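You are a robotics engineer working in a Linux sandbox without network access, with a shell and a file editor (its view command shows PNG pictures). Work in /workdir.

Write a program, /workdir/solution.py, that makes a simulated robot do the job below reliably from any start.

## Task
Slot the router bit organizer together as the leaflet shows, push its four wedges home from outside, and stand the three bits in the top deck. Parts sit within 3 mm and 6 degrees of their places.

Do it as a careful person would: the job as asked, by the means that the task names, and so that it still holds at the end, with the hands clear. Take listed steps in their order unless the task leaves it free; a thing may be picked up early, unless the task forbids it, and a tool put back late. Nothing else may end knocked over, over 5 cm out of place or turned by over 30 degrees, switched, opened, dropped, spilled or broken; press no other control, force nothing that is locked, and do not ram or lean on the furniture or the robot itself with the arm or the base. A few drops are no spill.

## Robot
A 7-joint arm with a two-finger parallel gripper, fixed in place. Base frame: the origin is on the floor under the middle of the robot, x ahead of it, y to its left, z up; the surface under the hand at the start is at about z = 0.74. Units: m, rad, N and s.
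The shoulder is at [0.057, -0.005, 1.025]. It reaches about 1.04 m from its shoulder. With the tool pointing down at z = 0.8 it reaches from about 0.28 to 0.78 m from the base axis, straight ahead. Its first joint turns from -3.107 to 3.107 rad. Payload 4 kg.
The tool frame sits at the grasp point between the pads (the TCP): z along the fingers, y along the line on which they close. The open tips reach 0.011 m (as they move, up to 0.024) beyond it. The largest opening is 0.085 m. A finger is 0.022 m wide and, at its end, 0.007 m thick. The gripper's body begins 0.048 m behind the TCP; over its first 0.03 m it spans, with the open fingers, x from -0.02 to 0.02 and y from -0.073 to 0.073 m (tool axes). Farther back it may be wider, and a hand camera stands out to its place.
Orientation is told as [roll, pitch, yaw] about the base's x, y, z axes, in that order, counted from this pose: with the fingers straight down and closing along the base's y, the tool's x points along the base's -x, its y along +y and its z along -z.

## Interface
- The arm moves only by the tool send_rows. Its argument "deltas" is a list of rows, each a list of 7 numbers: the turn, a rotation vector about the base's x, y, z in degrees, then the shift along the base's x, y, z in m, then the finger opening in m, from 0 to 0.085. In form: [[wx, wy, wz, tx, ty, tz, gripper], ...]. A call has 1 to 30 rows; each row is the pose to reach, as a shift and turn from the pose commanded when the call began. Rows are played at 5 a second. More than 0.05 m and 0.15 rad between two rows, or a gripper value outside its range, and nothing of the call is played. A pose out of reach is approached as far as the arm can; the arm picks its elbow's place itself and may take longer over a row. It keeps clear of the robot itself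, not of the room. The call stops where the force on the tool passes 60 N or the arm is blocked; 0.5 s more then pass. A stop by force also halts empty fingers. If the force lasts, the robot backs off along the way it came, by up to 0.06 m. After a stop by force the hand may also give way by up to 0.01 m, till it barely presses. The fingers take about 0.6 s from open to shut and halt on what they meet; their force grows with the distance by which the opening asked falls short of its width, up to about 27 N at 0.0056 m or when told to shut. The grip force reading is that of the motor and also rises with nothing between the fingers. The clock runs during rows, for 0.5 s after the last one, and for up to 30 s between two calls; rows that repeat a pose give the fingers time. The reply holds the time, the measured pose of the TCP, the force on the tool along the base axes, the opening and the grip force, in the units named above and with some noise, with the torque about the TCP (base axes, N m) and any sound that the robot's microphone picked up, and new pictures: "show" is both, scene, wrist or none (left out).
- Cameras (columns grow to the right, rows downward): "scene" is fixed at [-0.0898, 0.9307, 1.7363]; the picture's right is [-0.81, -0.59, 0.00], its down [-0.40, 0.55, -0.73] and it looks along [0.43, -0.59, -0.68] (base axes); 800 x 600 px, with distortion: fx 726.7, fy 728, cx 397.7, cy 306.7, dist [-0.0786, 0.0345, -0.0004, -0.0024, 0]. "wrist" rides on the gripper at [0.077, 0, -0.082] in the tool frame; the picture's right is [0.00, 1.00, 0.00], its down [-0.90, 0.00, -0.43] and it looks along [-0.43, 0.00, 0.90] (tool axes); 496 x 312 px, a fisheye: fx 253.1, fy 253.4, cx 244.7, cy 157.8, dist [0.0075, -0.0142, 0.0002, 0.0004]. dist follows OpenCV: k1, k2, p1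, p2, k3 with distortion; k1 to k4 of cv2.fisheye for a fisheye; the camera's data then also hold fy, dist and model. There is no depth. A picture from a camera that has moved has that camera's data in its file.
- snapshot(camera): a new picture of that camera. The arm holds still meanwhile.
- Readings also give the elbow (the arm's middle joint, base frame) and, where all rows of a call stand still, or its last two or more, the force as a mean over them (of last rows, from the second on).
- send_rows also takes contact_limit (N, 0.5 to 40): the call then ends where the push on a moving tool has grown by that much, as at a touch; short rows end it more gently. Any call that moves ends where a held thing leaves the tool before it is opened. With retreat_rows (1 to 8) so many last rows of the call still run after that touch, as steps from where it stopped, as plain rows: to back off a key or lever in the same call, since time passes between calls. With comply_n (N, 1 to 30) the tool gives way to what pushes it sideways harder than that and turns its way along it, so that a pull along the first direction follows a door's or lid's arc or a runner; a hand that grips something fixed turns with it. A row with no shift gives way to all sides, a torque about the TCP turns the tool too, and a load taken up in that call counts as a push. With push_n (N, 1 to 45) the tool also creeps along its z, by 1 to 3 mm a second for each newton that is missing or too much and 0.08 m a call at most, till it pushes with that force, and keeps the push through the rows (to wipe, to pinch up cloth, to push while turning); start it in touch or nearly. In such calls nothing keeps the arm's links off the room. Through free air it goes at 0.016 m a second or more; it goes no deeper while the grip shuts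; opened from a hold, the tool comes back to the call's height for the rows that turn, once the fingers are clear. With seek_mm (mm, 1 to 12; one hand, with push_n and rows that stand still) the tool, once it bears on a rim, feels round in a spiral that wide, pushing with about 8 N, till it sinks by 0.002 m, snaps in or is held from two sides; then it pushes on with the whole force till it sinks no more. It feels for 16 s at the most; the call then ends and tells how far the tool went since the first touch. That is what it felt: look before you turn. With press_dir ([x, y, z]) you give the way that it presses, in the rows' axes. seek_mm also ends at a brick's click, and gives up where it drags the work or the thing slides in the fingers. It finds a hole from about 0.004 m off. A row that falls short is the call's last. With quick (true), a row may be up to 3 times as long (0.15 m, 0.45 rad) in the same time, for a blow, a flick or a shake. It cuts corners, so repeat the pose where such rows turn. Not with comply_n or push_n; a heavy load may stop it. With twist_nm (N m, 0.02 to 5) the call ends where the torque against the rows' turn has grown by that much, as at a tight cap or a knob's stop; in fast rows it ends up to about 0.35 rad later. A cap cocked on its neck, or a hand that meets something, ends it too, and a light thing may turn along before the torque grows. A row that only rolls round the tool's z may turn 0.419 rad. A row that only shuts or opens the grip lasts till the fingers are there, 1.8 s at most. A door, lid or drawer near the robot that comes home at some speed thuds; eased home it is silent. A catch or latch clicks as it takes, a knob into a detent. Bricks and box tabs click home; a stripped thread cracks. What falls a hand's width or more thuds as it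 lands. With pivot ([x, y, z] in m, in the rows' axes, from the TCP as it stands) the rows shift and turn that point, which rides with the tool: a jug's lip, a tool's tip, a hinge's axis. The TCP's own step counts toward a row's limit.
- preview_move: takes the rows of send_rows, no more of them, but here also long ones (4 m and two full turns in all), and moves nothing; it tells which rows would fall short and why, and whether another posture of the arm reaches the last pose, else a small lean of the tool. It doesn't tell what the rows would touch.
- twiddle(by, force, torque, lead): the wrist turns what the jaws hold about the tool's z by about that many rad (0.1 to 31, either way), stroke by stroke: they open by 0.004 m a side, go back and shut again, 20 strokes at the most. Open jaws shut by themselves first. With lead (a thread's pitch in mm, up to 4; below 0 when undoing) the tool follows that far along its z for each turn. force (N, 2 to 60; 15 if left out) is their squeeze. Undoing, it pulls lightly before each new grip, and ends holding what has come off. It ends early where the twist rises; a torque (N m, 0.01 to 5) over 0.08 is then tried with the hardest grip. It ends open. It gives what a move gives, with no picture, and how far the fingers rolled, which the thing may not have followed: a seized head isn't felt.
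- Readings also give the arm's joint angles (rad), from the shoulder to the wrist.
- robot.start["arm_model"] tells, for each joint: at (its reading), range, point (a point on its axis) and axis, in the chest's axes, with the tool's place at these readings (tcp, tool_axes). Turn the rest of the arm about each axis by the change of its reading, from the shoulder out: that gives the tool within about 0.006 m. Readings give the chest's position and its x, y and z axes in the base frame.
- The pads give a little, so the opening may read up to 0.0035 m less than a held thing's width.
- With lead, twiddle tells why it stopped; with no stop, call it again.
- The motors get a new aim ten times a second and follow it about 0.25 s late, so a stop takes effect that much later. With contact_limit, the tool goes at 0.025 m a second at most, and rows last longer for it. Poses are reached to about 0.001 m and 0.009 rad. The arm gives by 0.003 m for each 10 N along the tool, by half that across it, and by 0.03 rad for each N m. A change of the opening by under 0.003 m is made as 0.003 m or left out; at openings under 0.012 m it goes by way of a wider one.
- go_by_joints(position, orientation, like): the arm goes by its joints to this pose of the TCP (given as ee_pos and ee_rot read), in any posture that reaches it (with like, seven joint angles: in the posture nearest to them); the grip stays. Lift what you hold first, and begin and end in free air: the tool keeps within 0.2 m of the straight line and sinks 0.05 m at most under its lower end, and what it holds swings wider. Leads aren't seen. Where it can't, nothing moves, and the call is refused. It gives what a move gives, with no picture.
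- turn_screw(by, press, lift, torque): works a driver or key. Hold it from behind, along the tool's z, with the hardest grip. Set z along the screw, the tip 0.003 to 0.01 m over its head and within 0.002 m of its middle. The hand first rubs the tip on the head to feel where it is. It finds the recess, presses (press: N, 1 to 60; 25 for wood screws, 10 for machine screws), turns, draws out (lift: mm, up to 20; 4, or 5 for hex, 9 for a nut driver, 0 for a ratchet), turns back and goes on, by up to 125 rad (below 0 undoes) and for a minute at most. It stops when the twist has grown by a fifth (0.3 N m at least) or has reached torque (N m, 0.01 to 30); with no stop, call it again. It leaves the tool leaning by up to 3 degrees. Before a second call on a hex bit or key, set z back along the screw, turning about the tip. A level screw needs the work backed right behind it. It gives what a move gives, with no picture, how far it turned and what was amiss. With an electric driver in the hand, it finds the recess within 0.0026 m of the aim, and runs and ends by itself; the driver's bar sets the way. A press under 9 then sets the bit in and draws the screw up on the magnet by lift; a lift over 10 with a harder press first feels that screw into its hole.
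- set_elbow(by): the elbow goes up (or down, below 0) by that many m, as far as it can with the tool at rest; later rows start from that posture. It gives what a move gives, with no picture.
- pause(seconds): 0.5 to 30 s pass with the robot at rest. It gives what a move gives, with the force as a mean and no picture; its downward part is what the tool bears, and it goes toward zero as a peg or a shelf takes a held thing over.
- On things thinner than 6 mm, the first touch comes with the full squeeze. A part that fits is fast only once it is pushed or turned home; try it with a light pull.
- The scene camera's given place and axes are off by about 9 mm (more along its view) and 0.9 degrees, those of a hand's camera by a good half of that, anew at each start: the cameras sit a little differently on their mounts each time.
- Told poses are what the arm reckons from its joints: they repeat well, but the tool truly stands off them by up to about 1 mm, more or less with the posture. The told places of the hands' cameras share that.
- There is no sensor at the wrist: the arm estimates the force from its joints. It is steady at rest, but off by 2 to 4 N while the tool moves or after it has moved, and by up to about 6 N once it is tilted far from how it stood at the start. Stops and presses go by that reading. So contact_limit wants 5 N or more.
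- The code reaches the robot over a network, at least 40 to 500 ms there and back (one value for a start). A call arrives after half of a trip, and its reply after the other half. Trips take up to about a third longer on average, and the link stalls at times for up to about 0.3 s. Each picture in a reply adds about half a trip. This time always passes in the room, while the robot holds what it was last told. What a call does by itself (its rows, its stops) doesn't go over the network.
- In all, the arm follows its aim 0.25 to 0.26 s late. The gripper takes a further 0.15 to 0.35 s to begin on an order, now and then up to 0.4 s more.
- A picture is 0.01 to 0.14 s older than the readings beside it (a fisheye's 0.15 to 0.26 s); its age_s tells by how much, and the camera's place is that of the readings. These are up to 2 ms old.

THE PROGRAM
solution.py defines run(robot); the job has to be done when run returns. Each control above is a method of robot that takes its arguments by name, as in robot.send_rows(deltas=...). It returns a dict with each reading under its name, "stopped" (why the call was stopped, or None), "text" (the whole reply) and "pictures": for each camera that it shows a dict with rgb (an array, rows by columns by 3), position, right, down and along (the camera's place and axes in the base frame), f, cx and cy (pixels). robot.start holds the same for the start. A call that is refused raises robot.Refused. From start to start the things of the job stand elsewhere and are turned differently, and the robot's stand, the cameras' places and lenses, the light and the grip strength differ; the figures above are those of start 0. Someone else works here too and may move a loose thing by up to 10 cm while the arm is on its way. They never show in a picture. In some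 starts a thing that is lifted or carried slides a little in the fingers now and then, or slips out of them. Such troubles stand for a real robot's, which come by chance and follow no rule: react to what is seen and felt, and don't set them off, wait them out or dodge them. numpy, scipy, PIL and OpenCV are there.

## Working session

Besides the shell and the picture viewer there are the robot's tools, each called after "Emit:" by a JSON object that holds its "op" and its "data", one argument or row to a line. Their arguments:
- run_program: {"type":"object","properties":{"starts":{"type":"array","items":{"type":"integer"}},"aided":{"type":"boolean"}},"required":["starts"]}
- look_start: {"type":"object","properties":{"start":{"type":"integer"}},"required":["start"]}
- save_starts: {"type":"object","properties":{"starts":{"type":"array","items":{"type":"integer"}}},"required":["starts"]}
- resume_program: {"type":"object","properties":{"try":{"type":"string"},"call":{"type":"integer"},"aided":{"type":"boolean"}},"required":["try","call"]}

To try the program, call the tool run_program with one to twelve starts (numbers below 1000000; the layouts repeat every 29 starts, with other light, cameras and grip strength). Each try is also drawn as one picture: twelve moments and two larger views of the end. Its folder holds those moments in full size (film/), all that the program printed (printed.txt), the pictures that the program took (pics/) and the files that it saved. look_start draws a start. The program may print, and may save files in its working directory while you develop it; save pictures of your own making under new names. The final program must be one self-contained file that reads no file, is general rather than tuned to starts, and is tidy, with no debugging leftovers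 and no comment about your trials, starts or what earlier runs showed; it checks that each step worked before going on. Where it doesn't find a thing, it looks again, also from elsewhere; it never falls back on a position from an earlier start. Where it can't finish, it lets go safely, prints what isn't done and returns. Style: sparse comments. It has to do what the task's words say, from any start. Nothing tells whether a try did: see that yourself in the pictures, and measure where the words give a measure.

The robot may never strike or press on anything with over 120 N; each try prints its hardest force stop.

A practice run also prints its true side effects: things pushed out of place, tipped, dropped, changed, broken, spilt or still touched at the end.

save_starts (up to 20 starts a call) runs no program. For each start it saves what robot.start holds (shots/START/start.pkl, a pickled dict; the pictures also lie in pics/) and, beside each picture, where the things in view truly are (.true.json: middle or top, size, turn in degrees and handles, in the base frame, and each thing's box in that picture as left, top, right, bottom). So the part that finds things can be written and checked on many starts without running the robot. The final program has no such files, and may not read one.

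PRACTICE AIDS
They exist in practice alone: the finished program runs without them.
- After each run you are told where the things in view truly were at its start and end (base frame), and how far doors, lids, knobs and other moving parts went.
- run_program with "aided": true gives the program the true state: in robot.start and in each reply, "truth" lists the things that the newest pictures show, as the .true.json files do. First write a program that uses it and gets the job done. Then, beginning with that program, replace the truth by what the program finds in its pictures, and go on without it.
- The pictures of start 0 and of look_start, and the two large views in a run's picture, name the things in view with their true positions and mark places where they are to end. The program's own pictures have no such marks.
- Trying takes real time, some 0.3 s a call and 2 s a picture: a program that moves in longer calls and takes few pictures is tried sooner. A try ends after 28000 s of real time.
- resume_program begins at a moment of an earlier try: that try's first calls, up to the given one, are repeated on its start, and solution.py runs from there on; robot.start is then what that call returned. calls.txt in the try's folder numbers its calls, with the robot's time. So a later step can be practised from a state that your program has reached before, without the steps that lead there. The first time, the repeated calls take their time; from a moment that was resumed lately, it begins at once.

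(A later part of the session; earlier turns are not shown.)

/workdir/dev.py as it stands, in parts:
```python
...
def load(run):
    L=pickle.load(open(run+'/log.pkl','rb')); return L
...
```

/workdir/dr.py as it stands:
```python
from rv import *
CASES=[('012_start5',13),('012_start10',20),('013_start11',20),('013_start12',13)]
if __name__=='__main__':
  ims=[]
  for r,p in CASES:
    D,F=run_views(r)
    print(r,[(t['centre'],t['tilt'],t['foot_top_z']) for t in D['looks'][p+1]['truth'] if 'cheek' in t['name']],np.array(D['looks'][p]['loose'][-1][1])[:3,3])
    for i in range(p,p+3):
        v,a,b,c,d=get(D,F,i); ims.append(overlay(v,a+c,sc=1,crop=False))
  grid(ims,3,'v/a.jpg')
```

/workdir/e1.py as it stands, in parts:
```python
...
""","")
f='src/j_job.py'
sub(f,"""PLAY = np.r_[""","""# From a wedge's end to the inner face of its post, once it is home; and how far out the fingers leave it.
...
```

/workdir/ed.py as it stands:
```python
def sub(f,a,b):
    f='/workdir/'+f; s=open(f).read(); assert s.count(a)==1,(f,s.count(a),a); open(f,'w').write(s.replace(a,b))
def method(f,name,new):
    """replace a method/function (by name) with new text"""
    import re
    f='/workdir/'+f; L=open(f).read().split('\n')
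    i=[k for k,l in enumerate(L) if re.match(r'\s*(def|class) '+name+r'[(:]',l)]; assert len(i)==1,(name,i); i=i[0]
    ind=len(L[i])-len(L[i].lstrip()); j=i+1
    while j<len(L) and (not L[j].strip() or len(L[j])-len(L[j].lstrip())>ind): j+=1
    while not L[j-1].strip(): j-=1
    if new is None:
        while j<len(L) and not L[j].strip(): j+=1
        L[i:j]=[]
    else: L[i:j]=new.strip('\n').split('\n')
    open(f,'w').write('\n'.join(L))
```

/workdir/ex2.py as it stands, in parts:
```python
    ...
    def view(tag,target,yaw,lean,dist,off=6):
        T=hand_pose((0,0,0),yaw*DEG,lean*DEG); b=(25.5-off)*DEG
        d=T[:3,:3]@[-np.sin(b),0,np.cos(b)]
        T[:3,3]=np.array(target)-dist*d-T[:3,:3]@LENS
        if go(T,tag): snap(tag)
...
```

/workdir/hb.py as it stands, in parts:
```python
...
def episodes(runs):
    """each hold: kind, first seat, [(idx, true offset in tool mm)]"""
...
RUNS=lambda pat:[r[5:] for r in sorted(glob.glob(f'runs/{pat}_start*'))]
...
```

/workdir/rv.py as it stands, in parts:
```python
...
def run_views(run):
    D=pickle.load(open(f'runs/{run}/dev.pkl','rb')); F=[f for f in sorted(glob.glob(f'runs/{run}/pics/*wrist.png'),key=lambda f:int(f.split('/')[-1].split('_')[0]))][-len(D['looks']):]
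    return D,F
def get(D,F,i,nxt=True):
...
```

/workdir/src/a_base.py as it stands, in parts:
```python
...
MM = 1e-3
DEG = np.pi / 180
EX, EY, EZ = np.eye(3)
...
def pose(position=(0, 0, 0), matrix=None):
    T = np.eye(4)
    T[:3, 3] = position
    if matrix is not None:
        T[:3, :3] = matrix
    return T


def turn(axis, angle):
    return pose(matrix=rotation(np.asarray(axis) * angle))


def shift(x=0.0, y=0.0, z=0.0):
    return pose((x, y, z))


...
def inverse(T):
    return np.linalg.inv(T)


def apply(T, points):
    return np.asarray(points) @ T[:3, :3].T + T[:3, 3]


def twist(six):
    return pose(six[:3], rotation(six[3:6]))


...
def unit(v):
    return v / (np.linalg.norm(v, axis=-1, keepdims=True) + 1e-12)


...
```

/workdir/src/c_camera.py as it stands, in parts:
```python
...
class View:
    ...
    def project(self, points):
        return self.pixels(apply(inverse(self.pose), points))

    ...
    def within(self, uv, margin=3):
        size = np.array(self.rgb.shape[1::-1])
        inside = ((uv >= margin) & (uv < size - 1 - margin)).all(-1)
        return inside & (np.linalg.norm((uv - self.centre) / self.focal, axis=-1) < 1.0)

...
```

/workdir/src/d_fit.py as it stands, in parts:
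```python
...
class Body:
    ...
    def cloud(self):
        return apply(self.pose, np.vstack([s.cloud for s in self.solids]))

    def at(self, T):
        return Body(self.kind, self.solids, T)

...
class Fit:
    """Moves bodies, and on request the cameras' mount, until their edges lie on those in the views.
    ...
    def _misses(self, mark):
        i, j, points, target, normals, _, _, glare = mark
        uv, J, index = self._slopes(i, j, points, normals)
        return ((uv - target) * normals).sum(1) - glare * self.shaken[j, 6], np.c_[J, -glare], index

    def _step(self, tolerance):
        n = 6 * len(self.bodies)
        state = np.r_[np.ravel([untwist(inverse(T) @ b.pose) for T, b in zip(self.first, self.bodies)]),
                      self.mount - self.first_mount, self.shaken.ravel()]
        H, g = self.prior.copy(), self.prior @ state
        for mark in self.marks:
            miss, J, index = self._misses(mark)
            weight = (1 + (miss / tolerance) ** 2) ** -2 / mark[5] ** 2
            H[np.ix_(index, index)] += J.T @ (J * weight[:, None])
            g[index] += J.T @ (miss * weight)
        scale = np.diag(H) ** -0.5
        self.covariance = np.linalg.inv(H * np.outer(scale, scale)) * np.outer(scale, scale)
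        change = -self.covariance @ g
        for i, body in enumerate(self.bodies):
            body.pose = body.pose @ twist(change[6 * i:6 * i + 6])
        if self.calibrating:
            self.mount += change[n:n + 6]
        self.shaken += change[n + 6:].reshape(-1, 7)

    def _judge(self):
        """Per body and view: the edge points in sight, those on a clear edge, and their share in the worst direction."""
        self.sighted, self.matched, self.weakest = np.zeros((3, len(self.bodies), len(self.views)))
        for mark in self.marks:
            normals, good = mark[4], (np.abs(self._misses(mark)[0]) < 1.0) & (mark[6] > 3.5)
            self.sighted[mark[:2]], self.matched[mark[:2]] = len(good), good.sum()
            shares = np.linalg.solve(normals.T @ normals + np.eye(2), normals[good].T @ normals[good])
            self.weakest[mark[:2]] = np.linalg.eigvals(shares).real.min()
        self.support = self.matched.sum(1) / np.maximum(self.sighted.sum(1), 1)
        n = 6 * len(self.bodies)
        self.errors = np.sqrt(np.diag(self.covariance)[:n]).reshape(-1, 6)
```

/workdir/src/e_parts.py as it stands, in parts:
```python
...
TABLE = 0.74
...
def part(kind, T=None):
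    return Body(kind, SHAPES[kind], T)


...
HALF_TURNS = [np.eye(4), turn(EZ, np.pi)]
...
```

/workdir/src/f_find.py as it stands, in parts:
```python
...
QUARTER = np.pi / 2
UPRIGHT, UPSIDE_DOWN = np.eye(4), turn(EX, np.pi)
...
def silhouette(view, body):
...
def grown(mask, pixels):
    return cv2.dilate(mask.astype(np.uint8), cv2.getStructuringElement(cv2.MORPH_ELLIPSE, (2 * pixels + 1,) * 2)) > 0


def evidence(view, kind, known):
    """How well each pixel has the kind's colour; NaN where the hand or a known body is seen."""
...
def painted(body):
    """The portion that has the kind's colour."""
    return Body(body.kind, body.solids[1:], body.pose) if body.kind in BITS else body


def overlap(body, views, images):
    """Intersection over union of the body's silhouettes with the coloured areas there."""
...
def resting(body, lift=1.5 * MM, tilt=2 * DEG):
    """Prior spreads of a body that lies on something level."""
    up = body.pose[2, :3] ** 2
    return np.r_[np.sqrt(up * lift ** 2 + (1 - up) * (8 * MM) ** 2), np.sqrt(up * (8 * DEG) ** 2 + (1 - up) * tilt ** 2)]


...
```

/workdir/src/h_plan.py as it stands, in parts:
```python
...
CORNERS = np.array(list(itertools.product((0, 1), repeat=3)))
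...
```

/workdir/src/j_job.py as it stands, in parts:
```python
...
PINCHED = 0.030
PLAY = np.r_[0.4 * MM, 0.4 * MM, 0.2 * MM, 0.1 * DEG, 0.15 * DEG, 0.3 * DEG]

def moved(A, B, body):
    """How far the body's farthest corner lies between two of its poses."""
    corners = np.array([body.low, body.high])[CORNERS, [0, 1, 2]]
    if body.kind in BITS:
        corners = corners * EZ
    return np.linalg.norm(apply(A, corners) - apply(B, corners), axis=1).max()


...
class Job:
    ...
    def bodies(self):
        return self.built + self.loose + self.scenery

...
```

View /workdir/v/a.jpg

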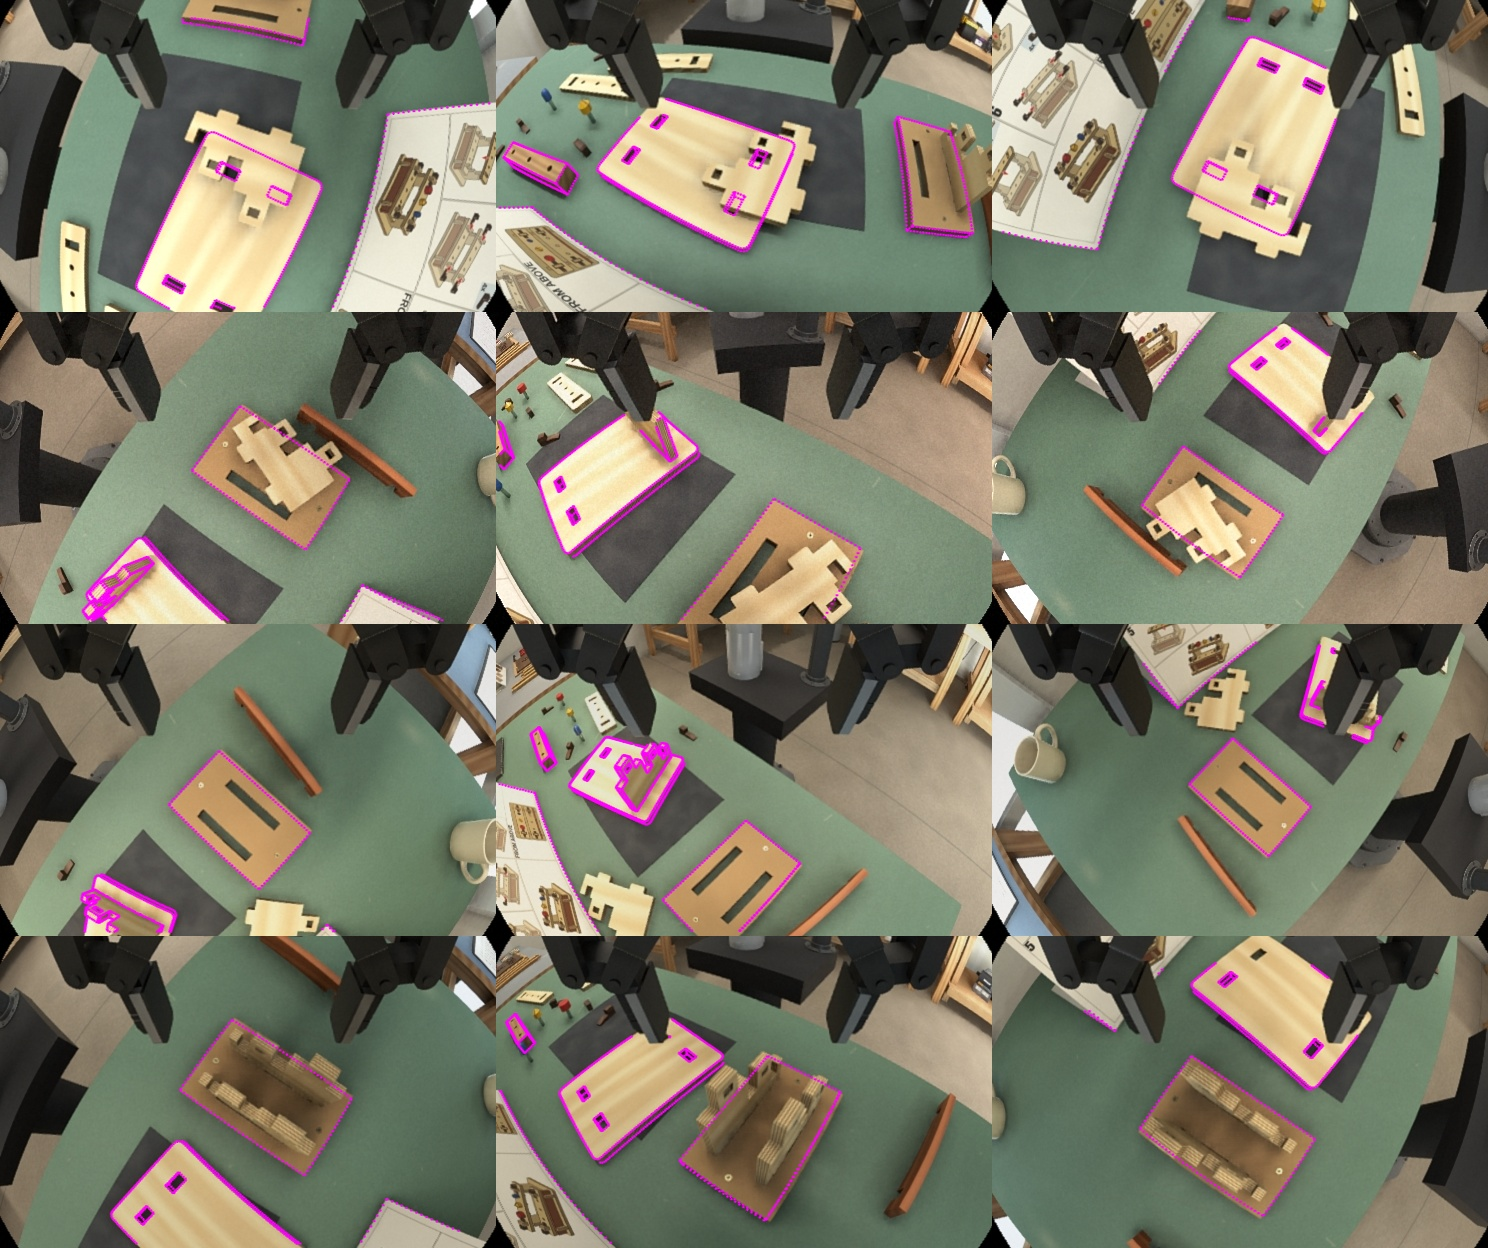

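```bash
cd /workdir; cat > src/f_hunt.py <<'E'


# ---------------------------------------------------------------- finding a fallen part, however it lies

class EdgeMap:
    """A view's edge pixels, each as its ray and the plane through the camera that holds the edge."""

    def __init__(self, view):
        self.view, self.eye = view, view.pose[:3, 3]
        slopes = np.stack([cv2.Sobel(cv2.GaussianBlur(view.smooth, (0, 0), 0.7), -1, *d) for d in ((1, 0), (0, 1))])
        channel = (slopes ** 2).sum(0).argmax(-1)
        slopes = np.take_along_axis(slopes, channel[None, ..., None], -1)[..., 0]
        edges = cv2.Canny(*slopes.astype(np.int16), 16, 30, L2gradient=True) > 0
        edges &= ~grown(silhouette(view, view.covers[0]), 4)
        edges[0, 0] = True
        uv = np.argwhere(edges)[:, ::-1].astype(float)
        self.rays = view.rays(uv)
        self.planes = unit(np.cross(self.rays, view.rays(uv + unit(slopes[::-1, edges].T) * [1, -1])))
        gaps, nearest = ndimage.distance_transform_edt(~edges, return_indices=True)
        self.gaps, self.nearest = gaps.astype(np.float32), (np.cumsum(edges).reshape(edges.shape) - 1)[tuple(nearest)]

    def meet(self, points):
        """For each point, whether it's in the picture, how close an edge passes, and that edge's plane."""
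        uv = self.view.project(points)
        inside = self.view.within(uv)
        columns, rows = np.moveaxis(np.round(uv * inside[..., None]).astype(int), -1, 0)
        planes = self.planes[self.nearest[rows, columns]]
        miss = ((points - self.eye) * planes).sum(-1)
        return inside, inside * (self.gaps[rows, columns] < 2) * np.exp(-(miss / (1.2 * MM)) ** 2), planes


def edges_in_space(views, known, around, radius):
    """Points and directions of the edges on which the views agree, apart from those of known bodies."""
    maps, found = [EdgeMap(view) for view in views], []
    heights = TABLE + np.arange(-1.5, 150, 1.5) * MM
    for own in maps:
        steep = own.rays[:, 2] < -0.5
        rays, planes = own.rays[steep][::2], own.planes[steep][::2]
        points = own.eye + rays[:, None] * ((heights - own.eye[2]) / rays[:, 2:])[..., None]
        near = np.linalg.norm(points[:, 20, :2] - around[:2], axis=1) < radius
        points, planes = points[near], planes[near]
        sighted, votes = np.zeros((2, *points.shape[:2]))
        moments = np.zeros((*points.shape, 3)) + planes[:, None, :, None] * planes[:, None, None, :]
        for other in maps:
            if other is not own and len(points):
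                inside, weight, normal = other.meet(points)
                sighted, votes = sighted + inside, votes + weight
                moments += weight[..., None, None] * normal[..., :, None] * normal[..., None, :]
        likely = votes > 1.1
        values, vectors = np.linalg.eigh(moments[likely])
        scores, directions = np.zeros(votes.shape), np.zeros(points.shape)
        scores[likely] = (votes[likely] - 25 * values[:, 0]) / np.sqrt(sighted[likely]) * (values[:, 1] > 0.03)
        directions[likely] = vectors[..., 0]
        best = np.arange(len(points)), scores.argmax(1)
        found.append(np.c_[points[best], directions[best]][scores[best] > 0.7])
    found = np.vstack(found)
    found = found[np.unique(np.round(found[:, :3] / (3 * MM)), axis=0, return_index=True)[1]]
    strange = cKDTree(np.vstack([body.cloud for body in known])).query(found[:, :3])[0] > 5 * MM
    found = found[strange & (found[:, 2] > TABLE + 6 * MM)]
    _, near = cKDTree(found[:, :3]).query(found[:, :3], min(8, len(found)))
    steps = found[near, :3] - found[:, None, :3]
    inline = ((np.abs((found[near, 3:] * found[:, None, 3:]).sum(-1)) > 0.95) & (np.linalg.norm(steps, axis=-1) < 0.01)
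              & (np.linalg.norm(np.cross(steps, found[:, None, 3:]), axis=-1) < 2 * MM))
    found = found[inline.sum(1) > 2]
    return found[:, :3], found[:, 3:]


def along(point, direction):
    """A frame at the point with its z along the direction."""
    x = unit(np.cross(direction, np.eye(3)[np.abs(direction).argmin()]))
    return pose(point, np.c_[x, np.cross(direction, x), direction])


def settle(T, model, tree, points, directions):
    """Draw a pose onto the edges in space; how many of them it then explains, and the pose."""
    for reach in (7, 6, 4, 3, 2.5, 2):
        local = apply(inverse(T), points)
        distance, k = tree.query(local, distance_upper_bound=(reach + 1) * MM)
        near = np.isfinite(distance)
        near[near] = np.abs((directions[near] @ T[:3, :3] * model.tangents[k[near]]).sum(1)) > 0.9
        local, k = local[near], k[near]
        across = np.eye(3) - model.tangents[k, :, None] * model.tangents[k, None, :]
        J = np.concatenate([across, np.cross(local[:, None], across)], -1).reshape(-1, 6)
        miss = (across @ (local - model.points[k])[..., None]).ravel()
        T = T @ twist(np.linalg.solve(J.T @ J + np.diag([0.5] * 3 + [5e-4] * 3), J.T @ miss))
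    return len(set(k)), T


def hunt(body, views, known, around, radius):
    """The pose of a flat part that best explains the strange edges in the views, with its rating."""
    points, directions = edges_in_space(views, known, around, radius)
    model, dice, cell = body.solids[0], np.random.default_rng(0), 4 * MM
    tree, size = cKDTree(model.points), int(2 * body.radius / cell) + 3
    holds = np.array([turn(EZ, angle) @ inverse(along(point, sign * tangent)) for angle in np.arange(48) * np.pi / 24
                      for point, tangent in zip(model.points[::2], model.tangents[::2]) for sign in (1, -1)])
    probes = model.points[dice.permutation(len(model.points))[:70]]

    def cells(xyz):
        return (np.round(xyz / cell).astype(int).clip(-size, size) + size) @ (2 * size + 1) ** np.arange(3)

    probed = cells(probes @ holds[:, :3, :3].transpose(0, 2, 1) + holds[:, None, :3, 3])
    blur = (CORNERS - 0.5) * cell
    trials = []
    for seed in dice.permutation(len(points))[:250]:
        frame = along(points[seed], directions[seed])
        grid = np.zeros((2 * size + 1) ** 3, np.uint8)
        grid[cells(apply(inverse(frame), points)[:, None] + blur)] = 1
        trials.append(settle(frame @ holds[grid[probed].sum(1).argmax()], model, tree, points, directions))
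    rivals = []
    for _, T in sorted(trials, key=lambda pair: -pair[0]):
        trial = body.at(T)
        if len(rivals) < 12 and trial.cloud[:, 2].min() > TABLE - 4 * MM and all(moved(T, r.pose, body) > 0.005 for r in rivals):
            rivals.append(trial)
    ratings = []
    for trial in rivals:
        fit = Fit([trial], [ASKEW], views, known, reaches=(4, 2.5, 1.5))
        ratings.append(((fit.clarity * fit.sighted).sum() / (fit.sighted.sum() + 100), trial))
    return sorted(ratings, key=lambda pair: -pair[0])
E
cat > e2.py <<'E'
from ed import *
f='src/d_fit.py'
method(f,'_judge','''
    def _judge(self):
        """Per body and view: the edge points in sight, those on a clear edge, and their share.

        `weakest` is that share in the worst direction; `clarity` is its mean over directions, graded by the misses.
        """
        self.sighted, self.matched, self.weakest, self.clarity = np.zeros((4, len(self.bodies), len(self.views)))
        for mark in self.marks:
            index, normals, strength, miss = mark[:2], mark[4], mark[6], self._misses(mark)[0]
            good = (np.abs(miss) < 1.0) & (strength > 3.5)
            grades = np.exp(-(miss / 0.8) ** 2) * np.minimum(strength / 5, 1)
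            shares = [np.linalg.solve(normals.T @ normals + np.eye(2), normals.T * weights @ normals)
                      for weights in (good, grades)]
            self.sighted[index], self.matched[index] = len(good), good.sum()
            self.weakest[index], self.clarity[index] = np.linalg.eigvals(shares[0]).real.min(), shares[1].trace() / 2
        self.support = self.matched.sum(1) / np.maximum(self.sighted.sum(1), 1)
''')
sub(f,"""        self.covariance = np.linalg.inv(H * np.outer(scale, scale)) * np.outer(scale, scale)
        change = -self.covariance @ g
""","""        change = -scale * np.linalg.solve(H * np.outer(scale, scale), scale * g)
""")
sub('src/j_job.py',"PLAY = np.r_[","ASKEW = np.r_[[3 * MM] * 3, [3 * DEG] * 3]\nPLAY = np.r_[")
E
python e2.py
cat > dr2.py <<'E'
from dr import *
for r,p in CASES:
    D,F=run_views(r); L=D['looks']
    tr=[t for t in L[p+1]['truth'] if 'cheek' in t['name']]
    for n in (3,9):
        V=[get(D,F,i)[0] for i in range(p,min(p+n,len(F)))]; v,a,b,c,d=get(D,F,p,False); body=b[-1]; known=a+b[:-1]+c
        t0=time.time(); P,_=edges_in_space(V,known,body.middle,.35); t1=time.time(); R=hunt(body,V,known,body.middle,.35)
        print(r,n,len(P),'%.0fs %.0fs'%(t1-t0,time.time()-t1),*['%.2f:%.0f'%(s,min(np.linalg.norm(t['centre']-b.middle) for t in tr)*1e3) for s,b in R[:6]],flush=True)
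E
python dr2.py
```

```text
012_start5 3 1059 1s 5s 0.70:1 0.70:1 0.70:1 0.68:1 0.55:2 0.53:2
012_start5 9 2161 6s 10s 0.70:2 0.70:2 0.70:2 0.65:2 0.63:2 0.63:2
012_start10 3 973 1s 5s 0.33:112 0.32:146 0.31:122 0.31:107 0.31:150 0.30:111
012_start10 9 1361 5s 8s 0.77:2 0.77:2 0.77:2 0.76:2 0.76:2 0.75:2
013_start11 3 255 1s 4s 0.17:94 0.17:155 0.16:138 0.15:126 0.14:156 0.14:142
013_start11 9 1016 4s 8s 0.69:0 0.68:0 0.68:0 0.67:0 0.64:1 0.32:7
013_start12 3 591 1s 5s 0.55:0 0.33:5 0.28:5 0.26:7 0.25:35 0.24:15
013_start12 9 1084 5s 8s 0.58:0 0.58:0 0.58:0 0.54:2 0.44:5 0.43:3
```

```bash
cd /workdir; cat >> src/f_find.py <<'E'


def lookalikes(body):
    """The poses that a body may have been taken for from afar."""
    turns = [turn(EX, k * QUARTER) @ T for T in HALF_TURNS for k in range(4)][1:]
    turns = {'wedge': turns, 'rail': turns[:3], 'cheek': [], 'deck': []}.get(body.kind, [UPSIDE_DOWN])
    pivot = pose((painted(body).low + painted(body).high) / 2)
    others = [body.at(body.pose @ pivot @ T @ inverse(pivot)) for T in turns]
    return [shift(z=body.cloud[:, 2].min() - other.cloud[:, 2].min()) @ other.pose for other in others]
E
cat > cb.py <<'E'
from hb import *
import collections
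R=collections.defaultdict(list); rng=np.random.default_rng(0)
def sc(b,V,known):
    s=b.at(b.pose); f=Fit([s],[resting(s,.7*MM,DEG)],V,known,reaches=(6,4,2.5,1.5))
    col=.8 if b.kind=='cheek' else overlap(s,V[-1:],[evidence(V[-1],b.kind,known)])
    return f.clarity[0,-1],f.weakest[0,-1],col,f.clarity[0].mean(),moved(s.pose,b0.pose,b)*1e3
for ep in episodes(RUNS('013')[int(sys.argv[1])::2]):
    D,F=ep['D'],ep['F']; i=ep['looks'][0][0]; k=ep['kind']; b0=b=part(k,D['looks'][i]['hand']@ep['seat']); kk='bit' if 'bit' in k else k
    V=[get(D,F,j)[0] for j in (i-3,i-2,i-1)]; _,x,y,z,_=get(D,F,i); known=x+y+z
    for n in (1,2,3):
        s=sc(b,V[n-1:n] if n==3 else V[:n],known); R[kk,n,'true'].append(s)
        a=rng.uniform(0,7); d=rng.uniform(.01,.04); t=sc(b.at(shift(d*np.cos(a),d*np.sin(a))@b.pose),V[n-1:n],known)
        if t[4]>4: R[kk,n,'off'].append(t)
        if n<3 and lookalikes(b): R[kk,n,'margin'].append([s[3]-max(sc(b.at(T),V[:n],known)[3] for T in lookalikes(b))]*5)
pickle.dump(dict(R),open(f'cb{sys.argv[1]}.pkl','wb'))
E
(OMP_NUM_THREADS=1 python cb.py 0 & OMP_NUM_THREADS=1 python cb.py 1; wait); python - <<'E'
import pickle,numpy as np
A,B=[pickle.load(open(f'/workdir/cb{i}.pkl','rb')) for i in (0,1)]
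np.set_printoptions(precision=2,suppress=True)
for k in sorted(A):
    v=np.array(A[k]+B.get(k,[])); c=v[:,0]*(.5+v[:,2]/2)
    if k[2]=='true': print(k,len(v),'min',v[:,:3].min(0),'med',np.median(v[:,:3],0),'comb',np.sort(c)[:3])
    elif k[2]=='off': print('    off max',v[:,:3].max(0),'comb',np.sort(c)[-3:])
    else: print('    margin',np.sort(v[:,0])[:5],np.median(v[:,0]).round(2))
E
```

```text
    margin [0.19 0.24 0.24 0.25 0.26] 0.49
    off max [0.26 0.23 0.42] comb [0.15 0.16 0.18]
('bit', 1, 'true') 30 min [0.52 0.44 0.73] med [0.8  0.86 0.88] comb [0.47 0.47 0.48]
    margin [0.24 0.27 0.29 0.38 0.38] 0.5
    off max [0.41 0.4  0.6 ] comb [0.17 0.17 0.33]
('bit', 2, 'true') 30 min [0.57 0.58 0.64] med [0.82 0.87 0.85] comb [0.49 0.57 0.63]
    off max [0.29 0.18 0.7 ] comb [0.13 0.13 0.19]
('bit', 3, 'true') 30 min [0.6  0.66 0.61] med [0.82 0.9  0.79] comb [0.51 0.55 0.6 ]
    off max [0.34 0.35 0.8 ] comb [0.27 0.27 0.31]
('cheek', 1, 'true') 23 min [0.55 0.61 0.8 ] med [0.63 0.73 0.8 ] comb [0.5  0.51 0.52]
    off max [0.46 0.28 0.8 ] comb [0.36 0.4  0.41]
('cheek', 2, 'true') 23 min [0.59 0.46 0.8 ] med [0.64 0.6  0.8 ] comb [0.53 0.54 0.54]
    off max [0.44 0.3  0.8 ] comb [0.3  0.37 0.39]
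('cheek', 3, 'true') 23 min [0.54 0.25 0.8 ] med [0.71 0.7  0.8 ] comb [0.48 0.57 0.59]
    off max [0.4  0.29 0.72] comb [0.3  0.33 0.34]
('deck', 1, 'true') 18 min [0.73 0.69 0.87] med [0.76 0.73 0.9 ] comb [0.68 0.69 0.7 ]
    off max [0.47 0.24 0.74] comb [0.26 0.38 0.4 ]
('deck', 2, 'true') 18 min [0.78 0.87 0.72] med [0.85 0.91 0.91] comb [0.73 0.75 0.76]
    off max [0.4  0.13 0.65] comb [0.23 0.28 0.31]
('deck', 3, 'true') 18 min [0.67 0.62 0.37] med [0.74 0.8  0.59] comb [0.48 0.51 0.51]
    margin [0.13 0.17 0.18 0.19 0.2 ] 0.2
    off max [0.54 0.3  0.89] comb [0.39 0.43 0.51]
('rail', 1, 'true') 9 min [0.71 0.7  0.81] med [0.85 0.86 0.92] comb [0.69 0.7  0.76]
    margin [0.2  0.22 0.22 0.23 0.23] 0.23
    off max [0.41 0.08 0.57] comb [0.08 0.11 0.2 ]
('rail', 2, 'true') 9 min [0.76 0.62 0.94] med [0.87 0.89 0.96] comb [0.75 0.83 0.84]
    off max [0.51 0.08 0.91] comb [0.19 0.26 0.42]
('rail', 3, 'true') 9 min [0.67 0.46 0.86] med [0.85 0.8  0.96] comb [0.65 0.78 0.78]
    margin [0.07 0.19 0.19 0.19 0.2 ] 0.27
    off max [0.27 0.25 0.51] comb [0.15 0.19 0.19]
('wedge', 1, 'true') 39 min [0.58 0.52 0.64] med [0.73 0.79 0.84] comb [0.5  0.5  0.59]
    margin [0.13 0.13 0.14 0.16 0.17] 0.25
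    off max [0.49 0.31 0.53] comb [0.16 0.16 0.37]
('wedge', 2, 'true') 39 min [0.64 0.48 0.49] med [0.78 0.77 0.88] comb [0.48 0.61 0.63]
    off max [0.41 0.36 0.73] comb [0.2  0.27 0.34]
('wedge', 3, 'true') 39 min [0.43 0.2  0.41] med [0.65 0.61 0.86] comb [0.4  0.43 0.49]
```

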